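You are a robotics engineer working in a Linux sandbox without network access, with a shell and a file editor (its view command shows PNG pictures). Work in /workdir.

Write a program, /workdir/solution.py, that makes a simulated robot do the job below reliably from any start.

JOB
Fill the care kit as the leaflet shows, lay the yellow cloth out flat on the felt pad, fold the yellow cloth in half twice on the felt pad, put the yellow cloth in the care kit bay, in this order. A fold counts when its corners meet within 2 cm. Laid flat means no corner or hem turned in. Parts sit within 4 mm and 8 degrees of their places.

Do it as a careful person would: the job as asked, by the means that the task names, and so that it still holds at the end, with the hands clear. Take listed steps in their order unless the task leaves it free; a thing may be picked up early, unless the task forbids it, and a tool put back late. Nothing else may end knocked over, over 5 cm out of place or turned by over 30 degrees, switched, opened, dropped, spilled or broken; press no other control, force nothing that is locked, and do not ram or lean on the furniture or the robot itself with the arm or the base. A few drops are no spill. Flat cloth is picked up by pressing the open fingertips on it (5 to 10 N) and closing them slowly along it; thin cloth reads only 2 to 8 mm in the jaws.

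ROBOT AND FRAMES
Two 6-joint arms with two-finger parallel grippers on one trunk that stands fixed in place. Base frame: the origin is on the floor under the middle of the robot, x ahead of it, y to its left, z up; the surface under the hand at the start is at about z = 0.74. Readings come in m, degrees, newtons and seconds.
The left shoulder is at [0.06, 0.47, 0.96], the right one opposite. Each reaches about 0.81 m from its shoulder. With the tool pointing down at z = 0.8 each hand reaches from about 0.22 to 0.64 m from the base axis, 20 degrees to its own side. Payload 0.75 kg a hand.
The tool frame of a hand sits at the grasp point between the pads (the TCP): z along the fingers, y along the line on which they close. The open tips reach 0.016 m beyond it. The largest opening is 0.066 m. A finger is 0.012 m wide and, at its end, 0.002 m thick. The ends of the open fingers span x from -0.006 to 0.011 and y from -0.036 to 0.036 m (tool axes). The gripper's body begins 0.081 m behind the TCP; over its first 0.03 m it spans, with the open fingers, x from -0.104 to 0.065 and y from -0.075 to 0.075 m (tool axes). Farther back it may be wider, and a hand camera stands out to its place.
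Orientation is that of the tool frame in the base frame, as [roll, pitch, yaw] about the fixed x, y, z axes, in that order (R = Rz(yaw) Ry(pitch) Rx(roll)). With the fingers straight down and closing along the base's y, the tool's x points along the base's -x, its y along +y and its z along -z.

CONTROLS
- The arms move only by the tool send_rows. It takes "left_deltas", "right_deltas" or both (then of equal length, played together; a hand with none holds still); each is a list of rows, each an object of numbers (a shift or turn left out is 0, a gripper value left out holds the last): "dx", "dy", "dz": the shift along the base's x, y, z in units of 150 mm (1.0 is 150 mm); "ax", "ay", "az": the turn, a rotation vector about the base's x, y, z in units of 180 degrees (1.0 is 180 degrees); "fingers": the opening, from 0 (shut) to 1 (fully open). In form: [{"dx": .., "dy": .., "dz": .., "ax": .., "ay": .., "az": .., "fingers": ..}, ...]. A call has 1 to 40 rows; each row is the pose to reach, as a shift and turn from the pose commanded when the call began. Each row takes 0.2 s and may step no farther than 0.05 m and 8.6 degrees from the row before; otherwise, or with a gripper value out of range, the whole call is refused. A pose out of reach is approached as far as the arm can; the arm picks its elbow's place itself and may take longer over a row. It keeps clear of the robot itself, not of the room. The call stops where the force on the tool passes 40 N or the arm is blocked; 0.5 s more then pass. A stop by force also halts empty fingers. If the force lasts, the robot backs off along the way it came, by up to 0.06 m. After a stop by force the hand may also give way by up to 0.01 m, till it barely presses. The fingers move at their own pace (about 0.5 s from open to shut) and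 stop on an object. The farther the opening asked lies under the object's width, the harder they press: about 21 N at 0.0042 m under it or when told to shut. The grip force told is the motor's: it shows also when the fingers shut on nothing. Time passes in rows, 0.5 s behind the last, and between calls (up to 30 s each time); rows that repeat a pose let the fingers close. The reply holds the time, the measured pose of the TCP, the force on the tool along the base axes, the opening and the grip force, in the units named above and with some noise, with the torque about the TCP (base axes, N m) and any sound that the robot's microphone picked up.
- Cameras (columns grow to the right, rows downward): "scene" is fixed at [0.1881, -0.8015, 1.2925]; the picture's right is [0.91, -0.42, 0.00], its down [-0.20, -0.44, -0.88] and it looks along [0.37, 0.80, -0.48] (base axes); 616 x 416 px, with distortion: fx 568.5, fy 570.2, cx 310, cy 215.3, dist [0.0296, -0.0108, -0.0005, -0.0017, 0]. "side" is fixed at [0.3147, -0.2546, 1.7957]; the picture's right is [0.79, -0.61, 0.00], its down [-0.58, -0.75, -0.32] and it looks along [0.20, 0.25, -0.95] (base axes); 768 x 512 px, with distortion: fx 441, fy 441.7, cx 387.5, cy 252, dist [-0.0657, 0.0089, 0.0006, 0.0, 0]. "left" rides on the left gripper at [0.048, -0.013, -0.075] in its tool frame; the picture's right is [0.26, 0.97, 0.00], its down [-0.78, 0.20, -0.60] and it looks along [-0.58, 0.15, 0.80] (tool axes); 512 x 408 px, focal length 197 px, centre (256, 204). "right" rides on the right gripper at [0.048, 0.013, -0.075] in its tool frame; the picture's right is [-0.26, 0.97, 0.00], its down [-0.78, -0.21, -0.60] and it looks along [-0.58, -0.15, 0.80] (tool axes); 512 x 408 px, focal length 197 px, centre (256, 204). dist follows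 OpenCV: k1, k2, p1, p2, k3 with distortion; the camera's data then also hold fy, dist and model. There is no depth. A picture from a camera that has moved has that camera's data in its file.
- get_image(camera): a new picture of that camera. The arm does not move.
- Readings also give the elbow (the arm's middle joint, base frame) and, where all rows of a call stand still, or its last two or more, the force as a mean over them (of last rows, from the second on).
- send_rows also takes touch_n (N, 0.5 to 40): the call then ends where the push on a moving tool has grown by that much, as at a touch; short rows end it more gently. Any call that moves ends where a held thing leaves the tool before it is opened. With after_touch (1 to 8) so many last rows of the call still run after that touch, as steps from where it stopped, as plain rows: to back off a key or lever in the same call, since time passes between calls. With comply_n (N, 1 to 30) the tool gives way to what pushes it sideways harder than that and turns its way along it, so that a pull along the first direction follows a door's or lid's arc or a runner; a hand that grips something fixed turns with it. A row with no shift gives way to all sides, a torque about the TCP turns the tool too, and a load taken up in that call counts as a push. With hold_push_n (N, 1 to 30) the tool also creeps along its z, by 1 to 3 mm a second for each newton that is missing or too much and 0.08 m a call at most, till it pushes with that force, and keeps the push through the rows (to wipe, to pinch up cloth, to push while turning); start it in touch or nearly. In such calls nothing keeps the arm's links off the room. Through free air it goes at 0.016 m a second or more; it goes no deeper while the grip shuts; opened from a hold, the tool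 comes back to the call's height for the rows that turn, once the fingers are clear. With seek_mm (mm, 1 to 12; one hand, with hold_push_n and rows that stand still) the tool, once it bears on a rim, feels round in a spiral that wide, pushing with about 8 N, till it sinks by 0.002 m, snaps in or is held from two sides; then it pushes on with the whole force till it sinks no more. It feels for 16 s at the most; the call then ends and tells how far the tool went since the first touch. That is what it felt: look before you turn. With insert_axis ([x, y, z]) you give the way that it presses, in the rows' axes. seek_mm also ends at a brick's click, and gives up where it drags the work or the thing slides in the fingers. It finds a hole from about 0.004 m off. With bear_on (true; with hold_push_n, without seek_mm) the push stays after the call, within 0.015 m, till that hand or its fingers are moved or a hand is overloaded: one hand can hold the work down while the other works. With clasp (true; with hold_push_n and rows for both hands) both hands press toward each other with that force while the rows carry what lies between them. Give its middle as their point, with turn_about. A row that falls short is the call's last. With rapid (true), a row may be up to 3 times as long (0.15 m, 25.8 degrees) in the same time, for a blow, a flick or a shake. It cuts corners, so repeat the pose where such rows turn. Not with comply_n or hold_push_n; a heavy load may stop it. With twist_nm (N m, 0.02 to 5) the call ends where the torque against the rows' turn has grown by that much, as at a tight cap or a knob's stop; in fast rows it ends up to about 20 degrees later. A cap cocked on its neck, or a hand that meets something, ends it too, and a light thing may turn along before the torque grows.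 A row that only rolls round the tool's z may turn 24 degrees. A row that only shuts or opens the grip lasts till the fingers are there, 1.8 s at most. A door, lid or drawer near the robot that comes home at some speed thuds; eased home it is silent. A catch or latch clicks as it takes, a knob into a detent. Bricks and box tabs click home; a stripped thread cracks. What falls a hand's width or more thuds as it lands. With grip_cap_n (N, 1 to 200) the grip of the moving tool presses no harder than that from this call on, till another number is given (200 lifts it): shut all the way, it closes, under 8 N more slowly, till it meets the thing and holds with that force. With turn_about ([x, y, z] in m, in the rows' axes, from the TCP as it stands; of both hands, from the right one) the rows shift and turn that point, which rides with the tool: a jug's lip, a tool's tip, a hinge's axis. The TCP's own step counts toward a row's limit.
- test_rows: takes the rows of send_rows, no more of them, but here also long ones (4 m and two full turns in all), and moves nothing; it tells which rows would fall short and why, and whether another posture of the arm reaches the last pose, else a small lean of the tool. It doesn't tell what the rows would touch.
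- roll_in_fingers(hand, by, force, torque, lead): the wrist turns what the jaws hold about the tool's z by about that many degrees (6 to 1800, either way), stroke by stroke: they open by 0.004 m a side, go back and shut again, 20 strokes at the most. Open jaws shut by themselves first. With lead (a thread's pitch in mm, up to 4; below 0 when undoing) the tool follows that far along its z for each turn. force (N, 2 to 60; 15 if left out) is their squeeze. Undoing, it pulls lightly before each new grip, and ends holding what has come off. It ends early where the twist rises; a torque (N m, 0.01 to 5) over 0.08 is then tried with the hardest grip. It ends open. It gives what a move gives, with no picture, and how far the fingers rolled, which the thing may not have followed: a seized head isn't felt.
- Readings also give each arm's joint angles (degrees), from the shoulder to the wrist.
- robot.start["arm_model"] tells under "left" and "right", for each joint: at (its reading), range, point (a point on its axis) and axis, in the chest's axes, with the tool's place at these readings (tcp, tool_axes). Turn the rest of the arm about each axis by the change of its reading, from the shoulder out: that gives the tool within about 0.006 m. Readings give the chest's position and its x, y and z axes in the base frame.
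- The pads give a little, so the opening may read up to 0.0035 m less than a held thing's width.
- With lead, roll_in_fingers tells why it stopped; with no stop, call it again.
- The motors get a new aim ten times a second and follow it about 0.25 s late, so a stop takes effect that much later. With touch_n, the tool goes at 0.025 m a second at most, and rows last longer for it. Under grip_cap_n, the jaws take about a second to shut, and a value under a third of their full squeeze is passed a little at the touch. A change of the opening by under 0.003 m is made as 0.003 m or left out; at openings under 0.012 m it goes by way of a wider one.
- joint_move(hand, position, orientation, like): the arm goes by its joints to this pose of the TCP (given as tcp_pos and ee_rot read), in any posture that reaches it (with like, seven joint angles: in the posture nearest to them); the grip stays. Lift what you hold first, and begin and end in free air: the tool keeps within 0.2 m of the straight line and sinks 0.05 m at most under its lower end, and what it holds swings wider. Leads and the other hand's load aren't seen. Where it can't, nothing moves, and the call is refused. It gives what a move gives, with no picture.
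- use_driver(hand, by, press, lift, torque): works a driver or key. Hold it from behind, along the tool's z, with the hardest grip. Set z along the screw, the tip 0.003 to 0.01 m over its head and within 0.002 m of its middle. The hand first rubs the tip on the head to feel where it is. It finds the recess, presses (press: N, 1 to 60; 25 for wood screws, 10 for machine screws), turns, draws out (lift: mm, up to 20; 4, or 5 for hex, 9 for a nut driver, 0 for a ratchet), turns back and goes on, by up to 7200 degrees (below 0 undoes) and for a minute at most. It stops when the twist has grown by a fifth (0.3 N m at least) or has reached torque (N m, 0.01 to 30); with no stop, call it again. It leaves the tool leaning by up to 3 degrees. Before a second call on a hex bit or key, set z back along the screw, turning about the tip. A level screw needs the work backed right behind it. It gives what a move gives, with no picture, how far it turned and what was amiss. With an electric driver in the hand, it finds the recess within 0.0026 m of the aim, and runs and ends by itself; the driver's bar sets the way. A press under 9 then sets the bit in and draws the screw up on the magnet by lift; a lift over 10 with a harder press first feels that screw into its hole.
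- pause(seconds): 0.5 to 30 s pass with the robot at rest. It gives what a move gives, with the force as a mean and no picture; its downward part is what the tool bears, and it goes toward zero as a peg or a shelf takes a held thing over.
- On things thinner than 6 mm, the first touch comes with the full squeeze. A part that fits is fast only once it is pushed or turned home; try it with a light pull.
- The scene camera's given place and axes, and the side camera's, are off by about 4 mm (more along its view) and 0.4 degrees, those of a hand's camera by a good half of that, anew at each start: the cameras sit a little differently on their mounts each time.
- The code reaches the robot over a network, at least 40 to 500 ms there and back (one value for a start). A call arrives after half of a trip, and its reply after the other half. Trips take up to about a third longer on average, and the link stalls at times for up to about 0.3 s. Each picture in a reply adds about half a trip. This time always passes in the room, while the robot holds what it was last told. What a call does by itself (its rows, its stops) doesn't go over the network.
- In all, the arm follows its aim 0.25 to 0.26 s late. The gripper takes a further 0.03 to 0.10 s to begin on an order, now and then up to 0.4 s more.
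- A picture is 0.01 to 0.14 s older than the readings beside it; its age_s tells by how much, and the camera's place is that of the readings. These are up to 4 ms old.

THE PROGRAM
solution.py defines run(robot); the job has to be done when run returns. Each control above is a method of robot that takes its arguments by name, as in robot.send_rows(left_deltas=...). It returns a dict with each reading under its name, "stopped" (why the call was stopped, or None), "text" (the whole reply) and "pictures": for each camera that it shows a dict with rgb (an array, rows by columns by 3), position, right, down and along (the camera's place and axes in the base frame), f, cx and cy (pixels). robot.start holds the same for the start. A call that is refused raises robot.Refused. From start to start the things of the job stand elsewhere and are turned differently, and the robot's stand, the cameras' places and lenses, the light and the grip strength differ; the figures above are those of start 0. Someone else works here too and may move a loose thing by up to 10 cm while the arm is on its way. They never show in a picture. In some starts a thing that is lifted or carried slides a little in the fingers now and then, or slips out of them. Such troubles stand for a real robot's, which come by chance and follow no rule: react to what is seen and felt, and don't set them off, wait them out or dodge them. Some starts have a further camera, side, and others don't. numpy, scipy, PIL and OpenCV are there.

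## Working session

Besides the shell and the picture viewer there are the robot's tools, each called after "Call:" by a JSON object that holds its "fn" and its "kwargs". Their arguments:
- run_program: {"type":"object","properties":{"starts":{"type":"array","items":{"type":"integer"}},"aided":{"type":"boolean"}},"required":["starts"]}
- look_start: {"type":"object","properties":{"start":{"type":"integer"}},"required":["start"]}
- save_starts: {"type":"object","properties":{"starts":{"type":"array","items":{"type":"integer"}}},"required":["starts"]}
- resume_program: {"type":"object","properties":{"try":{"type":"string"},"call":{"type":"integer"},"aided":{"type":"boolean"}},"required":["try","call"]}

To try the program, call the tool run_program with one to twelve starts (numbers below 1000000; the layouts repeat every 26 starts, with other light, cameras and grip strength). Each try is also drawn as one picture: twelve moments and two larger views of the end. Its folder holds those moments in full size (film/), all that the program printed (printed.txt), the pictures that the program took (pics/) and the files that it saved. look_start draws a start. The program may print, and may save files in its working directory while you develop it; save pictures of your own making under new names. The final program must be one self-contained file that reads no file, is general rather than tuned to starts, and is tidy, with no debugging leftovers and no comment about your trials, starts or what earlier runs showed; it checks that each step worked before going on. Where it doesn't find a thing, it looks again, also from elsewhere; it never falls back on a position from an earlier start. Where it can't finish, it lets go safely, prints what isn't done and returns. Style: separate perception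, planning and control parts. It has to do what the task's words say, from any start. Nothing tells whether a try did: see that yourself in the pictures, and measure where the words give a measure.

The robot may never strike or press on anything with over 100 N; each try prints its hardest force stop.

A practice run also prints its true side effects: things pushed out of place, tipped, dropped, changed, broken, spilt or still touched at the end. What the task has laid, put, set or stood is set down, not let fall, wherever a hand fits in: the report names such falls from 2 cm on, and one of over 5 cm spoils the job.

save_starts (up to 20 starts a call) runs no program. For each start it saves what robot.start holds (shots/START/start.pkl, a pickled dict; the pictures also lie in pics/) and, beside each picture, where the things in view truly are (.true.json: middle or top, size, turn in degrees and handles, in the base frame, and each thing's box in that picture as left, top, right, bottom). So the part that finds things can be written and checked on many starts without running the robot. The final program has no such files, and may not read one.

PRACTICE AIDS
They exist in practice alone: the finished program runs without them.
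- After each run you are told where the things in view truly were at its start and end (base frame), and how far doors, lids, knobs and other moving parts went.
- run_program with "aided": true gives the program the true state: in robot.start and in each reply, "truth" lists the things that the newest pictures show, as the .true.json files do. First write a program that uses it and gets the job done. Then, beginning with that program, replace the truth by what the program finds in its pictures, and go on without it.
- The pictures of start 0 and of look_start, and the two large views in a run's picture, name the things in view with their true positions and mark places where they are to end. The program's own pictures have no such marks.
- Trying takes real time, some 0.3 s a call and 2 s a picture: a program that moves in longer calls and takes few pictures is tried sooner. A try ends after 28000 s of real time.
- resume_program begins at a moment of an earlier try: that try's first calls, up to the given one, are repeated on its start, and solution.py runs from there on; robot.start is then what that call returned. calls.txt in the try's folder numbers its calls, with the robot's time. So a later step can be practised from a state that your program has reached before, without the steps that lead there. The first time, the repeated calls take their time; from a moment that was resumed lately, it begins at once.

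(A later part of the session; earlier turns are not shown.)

View /workdir/view/a.png

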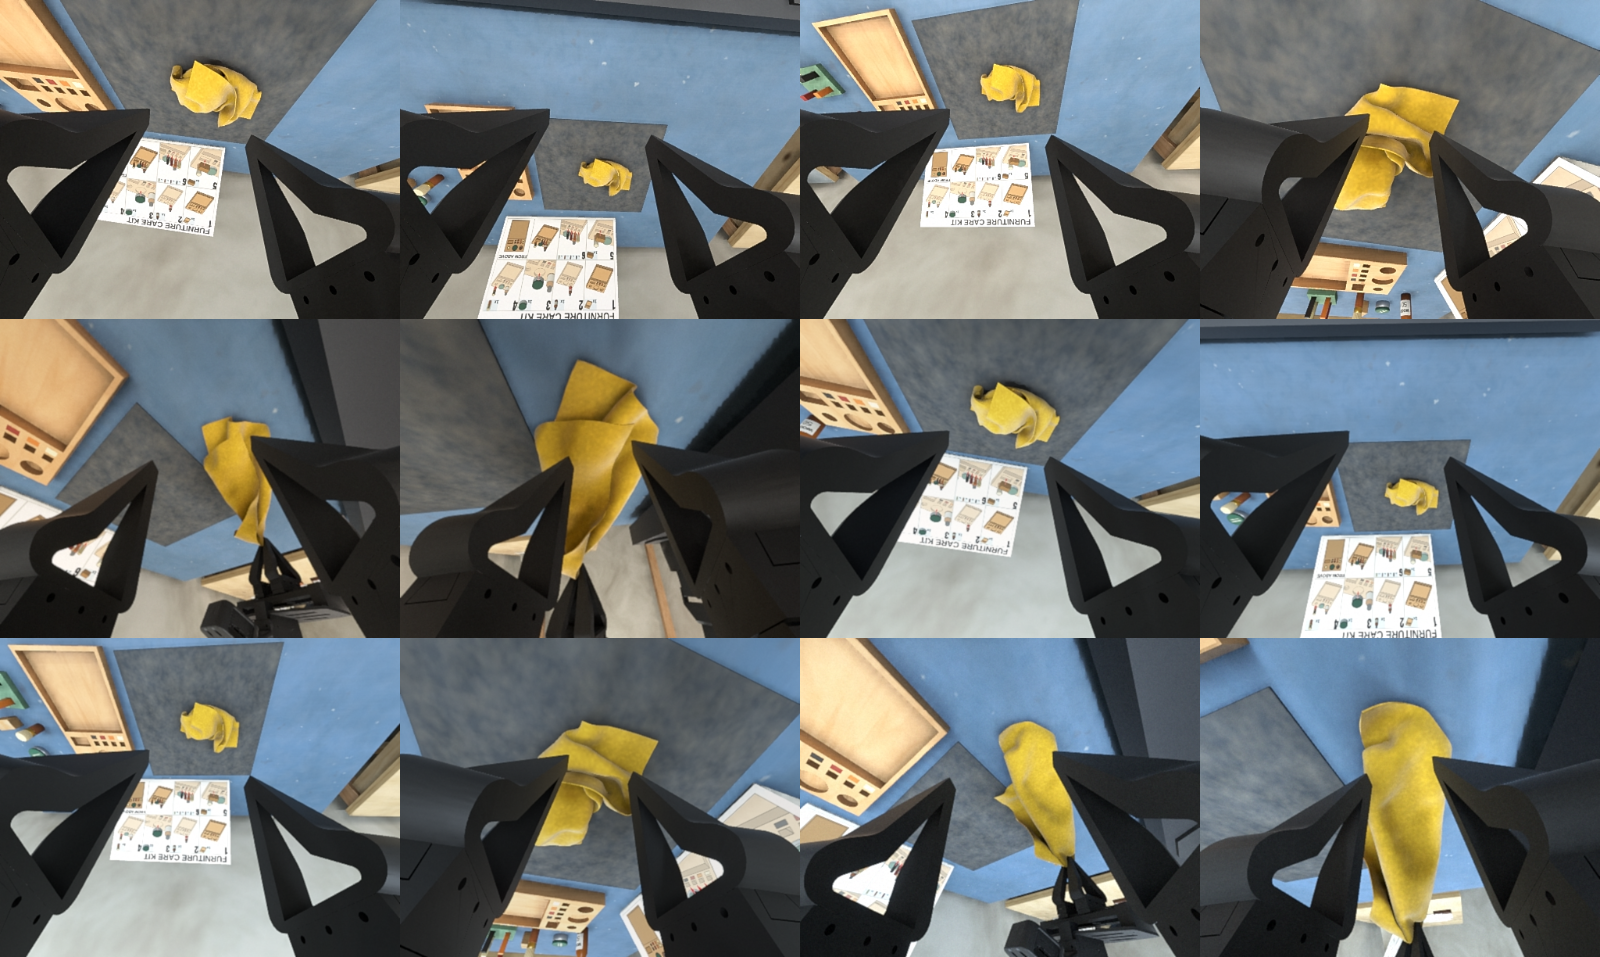

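```bash
cd /workdir/dev; wc -l src/*.py; cat src/g_cloth.py
```

```text
   196 src/a_geometry.py
   295 src/b_models.py
   664 src/c_perception.py
   197 src/c_sight.py
   243 src/d_planning.py
   318 src/d_zcloth.py
   178 src/e_control.py
   283 src/e_zcloth.py
   370 src/f_job.py
   301 src/g_cloth.py
    23 src/h_run.py
  3068 total


# ======================================================================================
# The job: the cloth
# ======================================================================================


class ClothWork:
    """Looks at the cloth, takes the one step that its state asks for, and looks again.

    `stage` is the last state that was seen on the pad: None, or the number of folds."""

    PATIENCE = 2400     # seconds

    def __init__(self, job):
        self.job, self.scene = job, job.scene
        self.left, self.right = self.arms = job.arms
        self.hands = Pinches(job.scene, job.travel)
        self.around, self.stage, self.stowed = None, None, False
        self.unravelled = 0     # how often it has been begun with from a heap
        self.effort = 0         # the steps and mishaps since it last came a stage farther
        self.mends = None       # its areas before the mends since it was laid out; nought before a rub

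    @property
    def pad(self):
        pose = self.scene.things["pad"].pose
        return upright(*pose.p[:2], FELT, wrap(pose.yaw, np.pi))

    @property
    def bay(self):
        pose = self.scene.things["tray"].pose @ upright(*BAY.centre, BAY.bottom)
        return upright(*pose.p, wrap(pose.yaw, np.pi / 2))

    def on_pad(self, x=0.0, y=0.0, yaw=0.0):
        """A pose relative to where the middle of the flat cloth's near hem is to lie."""
        return self.pad @ upright(*(np.array([0.014 + x, 0.026 + CLOTH_SIDE / 2 + y]) - PAD.solids[0].half), 0, yaw)

    def off_pad(self, cloth):
        """A shift toward where all of the cloth is well on the pad, first away from the tray; none if it lies on it."""
        points, half = self.pad.local(cloth.outline)[:, :2], np.array(PAD.solids[0].half)
        if (np.abs(points) < half - 0.001).all():
            return np.zeros(3)
        ahead, aside = np.maximum(0, 0.012 - half - points.min(0)) - np.maximum(0, points.max(0) + 0.012 - half)
        return self.pad.R @ [ahead * (aside < 0.03), aside, 0]

    def view(self, arm, target, distance):
        """A view from above, square to the table, with the other hand blanked out."""
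        other = self.job.other(arm)
        turn = -15 - bearing(target - arm.kin.shoulder) / DEG if arm is self.left else 0
        view = self.job.look_at(arm, target, distance, turn, -5, alone=other not in self.hands.grips)
        view.hide_arm(other)
        return view

    def look(self, around, distance=0.5):
        """The cloth, from as many views as it takes to see all of it."""
        views, places = [], [around, self.pad.p, self.pad.p - [0.22, 0, 0], self.bay.p]
        while places and len(views) < 5:
            place = places.pop(0)
            arm = self.right if place[1] < self.bay.p[1] + 0.07 else self.left
            arm = self.job.other(arm) if arm in self.hands.grips else arm
            views.append(self.view(arm, place, distance))
            if views[-1].registered["tray"] is False and not self.hands.grips:
                self.job.find_tray()
            cloth = Cloth(views, self.scene)
            if cloth.found and (not cloth.cut.any() or self.hands.grips or len(views) == 5):
                SHOW(cloth, views)
                return cloth
            if cloth.found:
                places.insert(0, cloth.outline[cloth.cut].mean(0))
        raise Mishap("the cloth is not found")

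    def finish(self):
        """Works till the cloth lies folded in the bay, or the time for it is up."""
        deadline = self.job.clock + self.PATIENCE
        while not self.stowed and self.job.clock < deadline:
            try:
                self.step()
            except Mishap as mishap:
                LOG("MISHAP", mishap)
                self.effort += 2
                self.put_down()

    def step(self):
        """Sees whether the cloth lies folded in the bay, and otherwise brings it a step nearer to that."""
        if self.around is None:
            self.around = self.pad.p
            self.scene.table_edge = table_edge(self.view(self.left, self.pad.p - [0.25, 0, 0], 0.4))
        cloth = self.look(self.around, 0.5 if self.stage is None else 0.36)
        self.around, folds = cloth.middle, cloth.folds()
        self.effort += 1
        if folds and (self.stage is None or folds > self.stage + 1):
            folds = None
        if folds == 2 and cloth.beyond(self.bay, BAY.half) < 0.012:
            self.stowed = True
        elif folds is None or self.effort > 16:
            self.stage = None
            self.open_up(cloth)
        elif folds == 0 and self.stage != 0 and self.off_pad(cloth).any():
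            self.slide(cloth, self.off_pad(cloth))
        elif folds == 0 and self.stage != 0 and not cloth.is_flat(0.955, 0.263, 1.3) and len(self.mends or []) < 3:
            self.mend(cloth)
        else:
            self.stage, self.effort = folds, self.effort * (folds == self.stage)
            (self.fold_once, self.fold_again, self.stow)[folds](cloth)

    def lay(self, lay, wish):
        """Lifts the cloth, draws it taut if both hands hold it, and lays it down in the lane nearest to a wished one."""
        hands, both = self.hands, len(self.hands.grips) == 2
        span = np.clip(hands.span - 0.005, 0.12, 0.3) * both
        lane = lay.lane(self.scene, self.arms, hands.grips, span, wish)
        self.around = lane.apply([np.mean(lay.area, axis=0)[0], 0, 0])
        top = lay.stops(lane, hands.grips, span)[0]
        hands.carry([halfway(hands.now(), top), top], pace=0.035)
        if both:
            span = hands.stretch(self.left, self.right)
            lane = lay.lane(self.scene, self.arms, hands.grips, span, wish)
            hands.carry(lay.stops(lane, hands.grips, span)[:1])
        self.job.link.call("pause", seconds=0.5)
        hands.carry(lay.stops(lane, hands.grips, span)[1:])
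        return lane

    def put_down(self):
        """Lets go of the cloth, after lowering it if it hangs."""
        hands = self.hands
        for arm in [arm for arm in hands.grips if not hands.holds(arm)]:
            hands.release(arm, push=0)
        with suppress(Mishap):
            for arm in [arm for arm in self.arms if hands.grips and arm not in hands.grips]:
                self.job.park(arm)
            if any(spot.p[2] > FELT + 0.15 for spot in hands.now().values()):
                self.lay(TRIANGLE if len(hands.grips) == 2 else TRAIL, self.on_pad(-0.06))
        with suppress(Mishap):
            if any(spot.p[2] > FELT + 0.04 for spot in hands.now().values()):
                hands.carry([{arm: spot.raised(FELT + 0.03 - spot.p[2]) for arm, spot in hands.now().items()}])
        hands.release(*hands.grips, push=0)

    def slide(self, cloth, shift):
        """One stroke that draws the flat cloth along, by the edge or the corner that leads."""
        box, sides = cloth.box()
        way = unit(self.pad.R.T @ shift)
        handle = way / np.max(np.abs(way[:2]) / (sides / 2 - 0.025))
        start = box.apply(handle - way * 0.035 * np.abs(np.sin(2 * bearing(way))))
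        stroke = unit(shift) * min(np.linalg.norm(shift) + 0.01, 0.15)
        LOG("  slide", start.round(3), shift.round(3), round(box.yaw / DEG))
        self.hands.slide(self.left, cloth, start, start + stroke)
        self.around = cloth.middle + stroke

    # ---- laying it out

    def open_up(self, cloth):
        """Mends a cloth that lies nearly flat; else lays it out, by two open corners or after unravelling it."""
        if self.mends is not None and len(self.mends) < 9 and self.effort <= 16 and cloth.area > (0.68 if self.mends else 0.76) * CLOTH_SIDE ** 2:
            return self.mend(cloth)
        pair = near_corners(cloth, self.right, self.left, self.scene)
        if pair and self.effort < 12:
            self.effort += 3
            self.hands.pinch(pair)
        else:
            self.unravel(cloth)
        self.lay_flat()

    def mend(self, cloth):
        """Pulls the worst corner into place. Where it is turned under, or a pull hasn't helped, a rub inward unrolls it first."""
        corner, goal = cloth.worst_corner()
        if self.scene.from_tray(goal.p) < 0.02 or self.scene.from_tray(cloth.outline).min() < -0.005:
            return self.slide(cloth, self.pad.R @ [0, 0.04, 0])
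        inward, edge = -heading_vector(goal.yaw + np.pi / 4), cloth.nearest(goal.p)
        lack, last = np.linalg.norm(edge - goal.p), (self.mends or [None])[-1]
        rub = last != 0 and lack > 0.01 and (corner.flaw > 1.15 or (last and cloth.area < last + 0.01 * CLOTH_SIDE ** 2))
        self.mends = (self.mends or []) + [0 if rub else cloth.area]
        LOG("  mend", bool(rub), round(corner.flaw, 1), (goal.local(corner.point)[:2] * 1000).round(), (goal.local(edge)[:2] * 1000).round(), TRUE(goal.p))
        if rub:
            way = unit((edge - goal.p) * [1, 1, 0] + inward * 0.004)
            start = goal.apply(np.minimum(goal.local(edge + way * 0.011), [-0.014, -0.014, 0]))
            self.hands.rub(self.left, cloth, nip(self.scene.ground(start), bearing(way)), way * min(2 * lack + 0.012, 0.12))
        elif np.linalg.norm(corner.point - goal.p) > 0.016:
            start = nip(self.scene.ground(corner.point + corner.inward * 0.016), bearing(corner.inward))
            self.hands.rub(self.left, cloth, start, (goal.p - corner.point) * [1, 1, 0] - inward * 0.012)
        else:
            self.hands.smooth(self.left, corner.point, -inward)

    def unravel(self, cloth):
        """Passes from hold to hold, till the hands have two neighbouring corners."""
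        self.unravelled, self.effort, self.mends = self.unravelled + 1, 0, None
        self.hands.pinch({self.left: first_pinch(cloth, self.left, self.scene, self.unravelled)})
        self.take_lowest()
        self.take_apex()
        self.take_neighbour()

    def take_lowest(self):
        """Trails the cloth down from the left hand; the right hand takes the end that lands first."""
        for lay in (TRAIL, SHORT_TRAIL):
            self.job.park(self.right)
            lane = self.lay(lay, upright(0.28, 0, TABLE, 82 * DEG))
            for last in (False, True):
                tip = self.look(lane.apply([0.08, 0, 0]), 0.28).tip(-lane.R[:, 0])
                LOG("  tip", lane.local(tip.point).round(2), round(tip.flaw, 1), round(pinch_cost(self.right, tip, self.scene), 1))
                if pinch_cost(self.right, tip, self.scene) < 25:
                    return self.hands.pinch({self.right: tip})
                short = 0.12 - lane.local(tip.point)[0]
                if last or short < 0.02:
                    break
                self.hands.carry([{self.left: self.hands.now()[self.left].shifted(lane.R[:, 0] * short)}])
        raise Mishap("the end of the cloth is out of reach")

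    def take_apex(self):
        """Lays the cloth down from any two points; the left hand takes the corner that comes to lie open."""
        lane = self.lay(TRIANGLE, self.on_pad(-0.06))
        self.hands.release(self.left)
        corner = apex(self.look(lane.apply([0.15, 0.03, 0]), 0.36), lane, tip_of(self.right.pose), self.left, self.scene)
        self.hands.pinch({self.left: corner}, turn=135 * DEG)

    def take_neighbour(self):
        """Lays the hem down that hangs from the left hand; the right hand takes its other end."""
        lane = self.lay(SLANT, self.on_pad(0, -0.12, 55 * DEG))
        self.hands.release(self.right, push=0)
        spot = self.hands.now()[self.left]
        self.hands.carry([{self.left: spot.shifted(lane.R @ [0.11, 0, -0.025])}])
        cloth = self.look(spot.p - 0.1 * lane.R[:, 0] - 0.05 * UP, 0.28)
        corner = neighbour(cloth, tip_of(self.left.pose), self.right, self.scene)
        LOG("  spread", round(cloth.area / CLOTH_SIDE ** 2, 2), corner is not None)
        self.hands.pinch({self.right: corner or hem_end(cloth, lane, self.right, self.scene)})

    def lay_flat(self):
        self.mends = []
        self.lay(FLAT, self.on_pad())
        self.hands.release(*self.arms)

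    # ---- folding it

    def fold_once(self, cloth):
        """Lifts the near hem, rolls half of the cloth over, and brings the hem down on the other one."""
        spots = hem_spots(cloth, self.scene)
        middle, span = (spots[0].p + spots[1].p) / 2, np.linalg.norm(spots[0].p - spots[1].p)
        if min(scoop_options(self.right.kin, spots[0], self.hands.obstacles, 2 * DEG)[1], default=np.inf) > 20:
            goal = IN_REACH.lane(self.scene, self.arms, self.arms, span, self.on_pad(-0.05))
            return self.slide(cloth, (goal.apply([BITES[1], 0, 0]) - middle) * [1, 1, 0])
        self.hands.scoop(cloth, dict(zip((self.right, self.left), spots)), 1, sides={self.left.kin: [-90]})
        span, aside = self.hands.span, np.clip(self.on_pad().local(middle)[1], 0, 0.04)
        lane = HALF.lane(self.scene, self.arms, self.arms, span, self.on_pad(0.01, aside))
        self.around = lane.apply([0.07, 0, 0])
        for shortest in (0.262, 0.25):
            self.hands.carry(HALF.stops(lane, self.arms, span))
            if hem := self.lower_hem(lane, shortest):
                over, down = ONTO_HEM.stops(hem, self.arms, span)
                self.hands.carry([over], pace=0.015)
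                self.hands.leave(down)
                self.job.park(self.right)
                for side in (1, -1):
                    self.hands.smooth(self.left, hem.apply([0, side * CLOTH_SIDE / 2, 0]), hem.R @ unit(np.array([-1.0, side, 0])), 2)
                return
        raise Mishap("the lower corners don't lie open")

    def lower_hem(self, lane, shortest):
        """The lane at the middle of the hem that lies; None unless the left hand's camera sees both corners open."""
        ends, aim = [], self.left.pose.R
        for side, turn, lean, tilt in ((1, -85, -20, 5), (-1, -65, 34, 15)):
            self.hands.turn(self.left, lane.R @ rot_y(tilt * DEG) @ tool_rotation(turn * DEG, lean * DEG))
            view = self.scene.look(self.left)
            view.hide_arm(self.right)
            cloth = Cloth([view], self.scene)
            corner = cloth.corner_near(lane.apply([0, side * CLOTH_SIDE / 2, 0]), 0.06)
            LOG("  below", corner and ((lane.local(corner.point) * 1000).round().tolist(), round(float(corner.flaw), 1), TRUE(corner.point), TRUE(cloth.squared(corner, lane))))
            if corner and corner.flaw < 3:
                ends.append(cloth.squared(corner, lane))
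        self.hands.turn(self.left, aim)
        if len(ends) < 2 or np.linalg.norm(ends[0] - ends[1]) < shortest:
            return None
        return upright(*np.mean(ends, axis=0)[:2], FELT, bearing(ends[0] - ends[1]) - np.pi / 2)

    def fold_again(self, cloth):
        """Scoops up the right end of the strip, turns it over onto the left end, and smooths it out."""
        start, stops, end = arch(cloth, self.scene)
        self.hands.scoop(cloth, {self.left: start}, 2)
        self.around = (cloth.middle + end.p) / 2
        self.hands.carry([{self.left: stop} for stop in stops])
        self.hands.comb(self.left, end.raised(0.011))
        corner = cloth.rectangle()[3]
        self.hands.smooth(self.left, corner, unit((corner - end.apply([-0.015, 0, 0])) * [1, 1, 0]), 4)

    # ---- stowing it

    def stow(self, cloth):
        """Scoops up the last crease, and draws the folded cloth after it toward the bay and over its rim."""
        near, far = (corner.point for corner in cloth.quadrangle()[:2])
        inward = unit(np.cross(UP, far - near))
        start = nip(self.scene.ground((near + far) / 2 + inward * BITES[4]), bearing(inward))
        arm, stops = drag(start, self.bay, self.right, self.left, self.hands.obstacles)
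        LOG("  stow", arm.hand, [self.bay.local(stop.p).round(3).tolist() for stop in stops])
        self.hands.scoop(cloth, {arm: start}, 4)
        self.hands.carry([{arm: stop} for stop in stops], pace=0.015)
        self.hands.release(arm, gap=BITES[4] + 0.004, push=2)
        self.around = stops[-1].apply([CLOTH_SIDE / 4 - BITES[4], 0, 0])


def SNAP():
    pass


def SHOW(cloth, views):
    pass
```

```bash
cd /workdir/dev; cat src/d_zcloth.py
```

```text
# ======================================================================================
# Planning: postures for hands that work on the cloth, and lanes to lay it down in
# ======================================================================================

INSET = 0.036       # how far along its two hems a corner is held
PINCH_GAP = 0.042
BITES = {1: 0.021, 2: 0.038, 4: 0.038}      # how far inside their edge so many layers are scooped up
LAYER = 0.0008      # the thickness of a layer under a fingertip


def nip(tip, inward, dip=0.0):
    """The pose of a pinched spot of the cloth. Its x points into the cloth, and dips by an angle."""
    return Pose(rot_z(inward) @ rot_y(dip), np.array(tip, float))


def tip_of(pose):
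    return pose.apply(TIPS)


def pinch_spot(corner, scene):
    depth = INSET * np.sqrt(2) if corner.angle < 130 * DEG else 0.022
    return nip(scene.ground(corner.point + corner.inward * depth), bearing(corner.inward))


def pinch_stroke(corner, scene):
    """The spots at which a pinch begins and ends. At a corner the hand goes inward as it shuts, not to pull on the hems."""
    spot = pinch_spot(corner, scene)
    return spot.shifted(-corner.inward * PINCH_GAP / 2 * (corner.angle < 130 * DEG)), spot


def farthest(kin, spots):
    return max(spots, key=lambda spot: np.linalg.norm(spot.p - kin.shoulder))


def pinch_cost(arm, corner, scene):
    """How awkward it is for an arm to pinch a corner; infinite where it can't, or the fingers have no room."""
    stroke, things = pinch_stroke(corner, scene), scene.others("pad")
    fingers = stroke[1].apply(list(itertools.product((-0.03, 0.01), (-0.033, 0.033), [0.01])))
    costs = pinch_options(arm.kin, farthest(arm.kin, stroke), things)[1]
    return min(costs, default=np.inf) if room(fingers, things).min() > 0.002 else np.inf


def tip_options(kin, tip, R, costs, things, near=None, turn=0.0):
    """The best postures that bring the fingertips to a point in one of many rotations, and their costs.

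    They are near to a given posture, and leave room for a later turn about the vertical."""
    postures, span = kin.postures(R, tip - R @ TIPS)
    postures = postures[:, 0]
    roll = np.maximum(np.abs(postures[:, 5]), np.abs(postures[:, 5] - kin.side * turn))
    costs = costs + (np.maximum(0, span - 0.58) / 0.012) ** 2 + (postures[:, 3] / (60 * DEG)) ** 2
    costs += (np.maximum(0, 25 * DEG - postures[:, 4]) / (10 * DEG)) ** 2 + (roll / (110 * DEG)) ** 4
    if near is not None:
        costs += (((postures - near)[:, 3:] / (50 * DEG)) ** 2).sum(1)
    usable = np.flatnonzero(kin.within_limits(postures) & (span < 0.598) & (postures[:, 4] > 6 * DEG) & (postures[:, 0] < 73.5 * DEG))
    ranks = np.unique(np.geomspace(1, 4000, 600).astype(int)) - 1
    best = usable[np.argsort(costs[usable])[ranks[ranks < len(usable)]]]
    _, joints, R, tcp = kin.chain(postures[best])
    body = room(BODY_POINTS @ R.swapaxes(-1, -2) + tcp[:, None], things).min(1)
    forearm = room(np.linspace(joints[:, 2], joints[:, 3], 8, axis=1), things).min(1) - FOREARM_RADIUS
    space = np.minimum(body, forearm)
    costs = costs[best] + (np.maximum(0, 0.02 - space) / 0.006) ** 2
    return postures[best][space > 0.005], costs[space > 0.005]


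def pinch_options(kin, spot, things, turn=0.0):
    """Postures to pinch or press a spot in: the jaws close level and about across its x."""
    skew, lean, back = np.array(list(itertools.product(range(-45, 46, 5), range(-40, 56, 2), (0, 180)))).T
    R = tool_rotation(spot.yaw + (skew + back) * DEG, lean * DEG)
    return tip_options(kin, spot.p, R, (skew / 14) ** 2 + (lean / 25) ** 2 + back / 120, things, turn=turn)


def scoop_options(kin, spot, things, tilt, sides=None, skews=range(-25, 26, 5)):
    """Postures to scoop up an edge in: the jaws close about along the spot's x, the inner finger raised by a tilt.

    `sides` may tell, by the arms' kinematics, which way round a hand is to be."""
    side, skew, lean = np.array(list(itertools.product((sides or {}).get(kin, (-90, 90)), skews, range(-40, 56, 2)))).T
    closing = rot_z(spot.yaw + skew * DEG)
    R = closing @ rot_y(-tilt) @ tool_rotation(side * DEG, lean * DEG)
    return tip_options(kin, spot.p, R, (skew / 7) ** 2 + (lean / 25) ** 2, things)


def scoop_pose(spot, R, gap, tilt):
    """The tool with its outer fingertip on the ground and the inner one over a spot, turned from a rotation to a tilt."""
    closing = R[:, 1] * np.sign(R[:, 1] @ spot.R[:, 0])
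    turn = rot_exp(unit(np.cross(closing, UP)) * (tilt - np.arcsin(closing[2])))
    return Pose(turn @ R, spot.p + turn @ closing * [-1, -1, 1] * gap / 2 - turn @ R @ TIPS)


def carry_options(kin, spot, grip, things, near, ease):
    """Postures to hold a spot in. The lower it is, the closer the hand keeps to the rotation that it asks for."""
    turn, out, aside = np.array(list(itertools.product(range(-60, 61, 12), range(-36, 100, 4), range(-40, 41, 10)))).T * DEG
    outward = unit((spot.p - kin.shoulder) * [1, 1, 0])
    R = rot_exp(out[:, None] * np.cross(outward, UP) + aside[:, None] * outward) @ rot_z(turn) @ spot.R @ grip
    slack = np.interp(spot.p[2] - FELT, [0.02, 0.12], [12 * DEG, 30 * DEG]) * ease
    return tip_options(kin, spot.p, R, (turn ** 2 + out ** 2 + aside ** 2) / slack ** 2, things, near)


def gripper_balls(kin, postures):
    _, _, R, tcp = kin.chain(postures)
    return BALLS[:, :3] @ R.swapaxes(-1, -2) + tcp[:, None]


def side_by_side(options):
    """From each arm's postures and costs, the cheapest choice that keeps the grippers apart: (cost, postures)."""
    if not all(len(costs) for _, costs in options.values()):
        return np.inf, None
    if len(options) == 1:
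        (arm, (postures, costs)), = options.items()
        return costs.min(), {arm: postures[np.argmin(costs)]}
    one, other = (gripper_balls(arm.kin, postures) for arm, (postures, _) in options.items())
    apart = np.min([cdist(one[:, i], other[:, j]) - BALLS[i, 3] - BALLS[j, 3]
                    for i, j in itertools.product(range(len(BALLS)), repeat=2)], axis=0)
    costs = np.add.outer(*[costs for _, costs in options.values()]) + (np.maximum(0, 0.03 - apart) / 0.008) ** 2
    costs[apart < 0.008] = np.inf
    choice = np.unravel_index(np.argmin(costs), costs.shape)
    return costs[choice], {arm: postures[i] for (arm, (postures, _)), i in zip(options.items(), choice)}


def tip_line(ways, pace):
    """For arms that move in step from one posture to another: the postures that keep the tips on straight lines."""
    ends = {arm: [arm.kin.forward(posture) @ Pose(np.eye(3), TIPS) for posture in way] for arm, way in ways.items()}
    steps = {arm: start.step_to(end) for arm, (start, end) in ends.items()}
    count = int(max(max(np.linalg.norm(step[3:]) / pace, np.linalg.norm(step[:3]) / (6 * DEG)) for step in steps.values())) + 1
    lines = {}
    for arm, step in steps.items():
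        poses = [ends[arm][0].nudged(step * share) for share in np.arange(1, count + 1) / count]
        lines[arm] = [arm.kin.postures(pose.R, pose.apply(-TIPS))[0][0] for pose in poses]
    return lines


def halfway(start, end):
    """A stop between two stops: well over the table, and with two hands as far apart as they are."""
    tips = np.array([[stop[arm].p for arm in end] for stop in (start, end)])
    across = tips[:, -1] - tips[:, 0]
    half = unit(across.sum(0)) * np.linalg.norm(across, axis=1).min() / 2
    middle = np.maximum(tips.mean((0, 1)), [0, -np.inf, FELT + (0.22 if len(end) == 2 else 0.36)])
    return {arm: Pose(start[arm].nudged(start[arm].step_to(end[arm]) / 2).R, middle + side * half) for arm, side in zip(end, (-1, 1))}


def overreach(kin, tips, spare=0.0):
    """How far fingertips lie outside of what an arm reaches with ease, and with some to spare."""
    way = tips - kin.shoulder
    distance = np.linalg.norm(way[..., :2], axis=-1)
    limit = np.interp(tips[..., 2] - FELT, [0, 0.05, 0.11, 0.2], [0.70, 0.745, 0.775, 0.79])
    inward = (kin.side * np.arctan2(way[..., 1], way[..., 0]) - 69 * DEG) * distance
    return np.maximum(0, np.max([distance - limit, 0.18 - distance, inward], axis=0) + spare)


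@dataclass
class Lay:
    """A way to lay the cloth down, in the frame of a lane.

    The hands pass in step through `path`, as x and height, to either side of the lane's x. The cloth will run from
    the right and the left one in the directions `splay`; while it hangs, they aim in the directions `aloft`. The
    corners `area` are to lie on the bare top, and `corners` tells which hand is to pinch the cloth next, and where,
    give or take `spare`. In these points, y counts in half widths."""

    path: list
    splay: tuple
    aloft: tuple
    area: list
    corners: dict
    spare: float = 0.02
    turns: range = range(-20, 21, 5)
    dip: float = 0

    def stops(self, lane, arms, span):
        def spot(x, height, side):
            inward = np.interp(height, [0.035, 0.2], [self.splay[side], self.aloft[side]])
            return lane @ nip([x, (side - 0.5) * span, height], inward * DEG, self.dip * DEG)

        return [{arm: spot(x, height, int(arm.hand == "left")) for arm in arms} for x, height in self.path]

    def lane(self, scene, arms, holding, span, wish):
        """The lane nearest to a wished one in which the arms reach and the cloth has room."""
        offsets = np.arange(-0.26, 0.13, 0.01)
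        ways = np.array(list(itertools.product(offsets, offsets, np.array(self.turns) * DEG)))
        R, p = rot_z(ways[:, 2]) @ wish.R, wish.p + ways * [1, 1, 0]

        def placed(points):
            return np.array(points, float) @ R.swapaxes(-1, -2) + p[:, None]

        def flat(points):
            return np.c_[points, np.zeros(len(points))] * [1, span / 2 + INSET, 0]

        costs, tall = ((ways / [0.06, 0.06, 8 * DEG]) ** 2).sum(1), scene.others("pad", "tray")
        for arm in holding:
            tips = placed([stop[arm].p for stop in self.stops(upright(0, 0, 0), holding, span)])
            costs += (overreach(arm.kin, tips).max(1) / 0.002) ** 2
            costs += sum((np.maximum(0, 0.045 - thing.distance(tips[:, -2:]).min(1)) / 0.003) ** 2 for thing in tall)
        for arm in [arm for arm in arms if arm.hand in self.corners]:
            corner = placed(flat([self.corners[arm.hand]]))[:, 0]
            costs += (overreach(arm.kin, corner, self.spare) / 0.005) ** 2 + (np.maximum(0, 0.04 - scene.from_pad_edge(corner)) / 0.012) ** 2
        area = flat(self.area)
        area = np.linspace(area, np.roll(area, 1, 0), 6, endpoint=False).reshape(-1, 3)
        area = np.vstack([area, (area + area.mean(0)) / 2])
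        area, mirrored = placed(area), placed(area * [1, -1, 1])
        costs += 150 * np.clip((0.025 - scene.from_tray(area)) / 0.04, 0, 1).mean(1)
        for points, give in ((area, 0.003), (mirrored, 0.01)):
            costs += sum((np.maximum(0, 0.025 - thing.distance(points + UP * 0.03).min(1)) / give) ** 2 for thing in tall)
        costs += (np.maximum(0, scene.table_edge + 0.015 - area[..., 0].min(1)) / 0.008) ** 2
        best = np.argmin(costs)
        LOG("lane", p[best].round(3), round(bearing(R[best][:, 0]) / DEG), round(costs[best], 1))
        return Pose(R[best], scene.ground(p[best]))


def _across(near, far):
    return [(near, -1), (far, -1), (far, 1), (near, 1)]


_NEAR_CORNERS = {"right": (INSET, -0.75), "left": (INSET, 0.75)}
# From any one point: the corner farthest from it lands first, and is drawn out straight.
TRAIL = Lay([(-0.07, 0.45), (-0.04, 0.39), (0.16, 0.2), (0.30, 0.13)], (-170, -150), (-170, -150),
            [(0.01, -1), (0.15, -1.5), (0.15, 1.5), (0.01, 1)], {"right": (0.15, 0)}, 0.03)
# The same where it hangs short.
SHORT_TRAIL = replace(TRAIL, path=[(0, 0.31), (0.03, 0.23), (0.16, 0.12), (0.26, 0.08)])
# From any two points far apart: a corner comes to point away from the robot.
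TRIANGLE = Lay([(0.27, 0.27), (0.27, 0.22), (0.20, 0.18), (0.04, 0.035), (0, 0.012)], (60, -60), (60, -60),
               [(0, -1), (0.22, 0), (0, 1)], {"left": (0.15, 0)})
# With a corner in the left hand: its neighbour lands open where the right hand reaches it.
SLANT = Lay([(-0.075, 0.29), (-0.075, 0.25), (-0.01, 0.215), (0.13, 0.09), (0.13, 0.05)], (15, -135), (15, -135),
            [(-0.01, 1), (-0.01, 0.4), (0.1, 0.4), (0.25, 1)], {"right": (INSET, 0.8)}, 0.045, range(0, 16, 5))
# From two neighbouring corners: all of it lands flat.
FLAT = Lay([(0.335, 0.29), (0.335, 0.25), (0.265, 0.215), (0.08, 0.035), (INSET, 0.007)], (45, -45), (45, -80),
           _across(0, 0.31), _NEAR_CORNERS)
# Where it may lie flat for both hands to reach its near hem.
IN_REACH = Lay([(BITES[1] + 0.01, 0)], (0, 0), (0, 0), _across(0, CLOTH_SIDE), {}, turns=range(1))
# Its far hem stays down all the while, so that it can't curl: it is drawn back, and rolls over as the hands go forward.
HALF = Lay([(-0.06, 0.11), (-0.11, 0.225), (0, 0.235), (0.10, 0.23), (0.14, 0.12), (0.12, 0.09)], (0, 0), (0, 0), _across(0, 0.15), {})
ONTO_HEM = Lay([(0.024, 0.03), (0.012, 0.007)], (0, 0), (0, 0), _across(0, 0.15), {}, dip=-35)


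def near_corners(cloth, right_arm, left_arm, scene):
    """Two open corners, one for each arm, that lie a side apart with the cloth spread beyond them; or None."""
    for right, left in itertools.permutations([corner for corner in cloth.corners if corner.flaw < 1.3], 2):
        across = left.point - right.point
        onward = unit(np.cross(across, UP))
        if (0.88 < np.linalg.norm(across) / CLOTH_SIDE < 1.03 and across[1] > 0.15 and cloth.area > 0.7 * CLOTH_SIDE ** 2
                and ((cloth.outline - right.point) @ onward).min() > -0.035
                and pinch_cost(right_arm, right, scene) + pinch_cost(left_arm, left, scene) < 25):
            return {right_arm: right, left_arm: left}
    return None


def apex(cloth, lane, held, arm, scene):
    """The most promising corner that points along a lane, far from a held point."""
    def cost(corner):
        distance = np.linalg.norm(corner.point - held)
        return max(corner.flaw, 0.8) - min(corner.lengths.min(), 0.08) / 0.06 + max(0, abs(distance - 0.22) - 0.04) / 0.04

    options = [corner for corner in cloth.corners if corner.flaw < 2.6 and np.linalg.norm(corner.point - held) > 0.15
               and lane.local(corner.point)[0] > 0.1 and corner.inward @ lane.R[:, 0] < -0.3 and pinch_cost(arm, corner, scene) < 25]
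    return min(options, key=cost, default=cloth.tip(lane.R[:, 0]))


def neighbour(cloth, held, arm, scene):
    """The open corner from which a whole hem runs to a held one, with the cloth on its right; or None."""
    options = [corner for corner in cloth.corners if corner.flaw < 1.5 and 0.21 < np.linalg.norm(corner.point - held) < 0.265
               and abs(wrap(bearing(held - corner.point) - bearing(corner.inward) - 41 * DEG)) < 15 * DEG
               and corner.lengths[1] > 0.09 and pinch_cost(arm, corner, scene) < 25]
    return min(options, key=lambda corner: corner.flaw, default=None)


def hem_end(cloth, lane, arm, scene):
    """The tip in reach that is nearest to the end of a hem laid down along the left of a lane."""
    tips = [cloth.tip(heading_vector(lane.yaw + turn * DEG)) for turn in (135, 180, 210, 240)]
    return next((tip for tip in tips if pinch_cost(arm, tip, scene) < 25), tips[0])


def first_pinch(cloth, arm, scene, attempt):
    """Where to take up a heap: at best a hem near a corner that lies open, else any corner or edge. Later attempts vary."""
    options = [(3 + min(corner.flaw, 3), corner) for corner in cloth.corners]
    options += [(7, cloth.tip(heading_vector(turn * DEG))) for turn in range(0, 360, 45)]
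    for corner in cloth.corners:
        for edge, other, length in zip(corner.edges, corner.edges[::-1], corner.lengths):
            along = min(length - 0.027, 0.06)
            if corner.flaw < 1.2 and along > 0.03:
                hem = Corner.straight(corner.point + edge * along, unit(other - edge * (other @ edge)))
                options.append((corner.flaw + (0.06 - along) / 0.03, hem))
    costs = [cost + RANDOM.uniform(0, attempt - 1) + pinch_cost(arm, corner, scene) / 8 for cost, corner in options]
    return options[np.argmin(costs)][1]


def hem_spots(cloth, scene, inset=0.028):
    """Where the right and the left hand scoop up the near hem."""
    right, _, _, left = cloth.rectangle()
    along = unit((left - right) * [1, 1, 0])
    inward = np.cross(along, UP)
    spots = [nip(scene.ground(point + inward * BITES[1]), bearing(inward)) for point in (right + along * inset, left - along * inset)]
    return [spot.shifted(inward * (BITES[1] - cloth.depth(spot))) for spot in spots]


def arch(strip, scene, inset=0.026):
    """Where to scoop up the right end of a strip, the stops that turn it over onto the left end, and where that spot lands."""
    near, far, far_goal, near_goal = strip.rectangle()
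    way = unit((near_goal - near) * [1, 1, 0])
    start = nip(scene.ground(near + unit(far - near) * inset + way * BITES[2]), bearing(way))
    end = nip(scene.ground(near_goal + unit(far_goal - near_goal) * inset - way * (BITES[2] + 0.003)), bearing(way))
    path = [(0.35, 0.05, 40), (0.6, 0.05, 50), (0.9, 0.045, 50), (1, 0.035, 45)]
    return start, [nip(start.p + (end.p - start.p) * done + UP * height, start.yaw, dip * DEG) for done, height, dip in path], end


def drag(start, bay, right_arm, left_arm, things):
    """The arm that draws the folded cloth on from a spot by its crease, and its stops.

    Where neither arm reaches both ends, the left one brings it to the side of the tray."""
    def spots(path):
        path = [nip(start.apply([0, 0, 0.03]), start.yaw)] + [bay @ nip([0, y, z], 90 * DEG) for y, z in path if y < bay.local(start.p)[1] - 0.01]
        return path + [path[-1].raised(-0.012)]

    into_bay = spots([(0.14, 0.035), (0.10, 0.045), (0.02, 0.04), (-0.028, 0.025)])
    if not overreach(left_arm.kin, into_bay[-1].p):
        return left_arm, into_bay
    if min(scoop_options(right_arm.kin, start, things, 8 * DEG)[1], default=np.inf) < 15:
        return right_arm, into_bay
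    return left_arm, spots([(TRAY.solids[0].half[1] + 0.055 + BITES[4], 0.018)])
```

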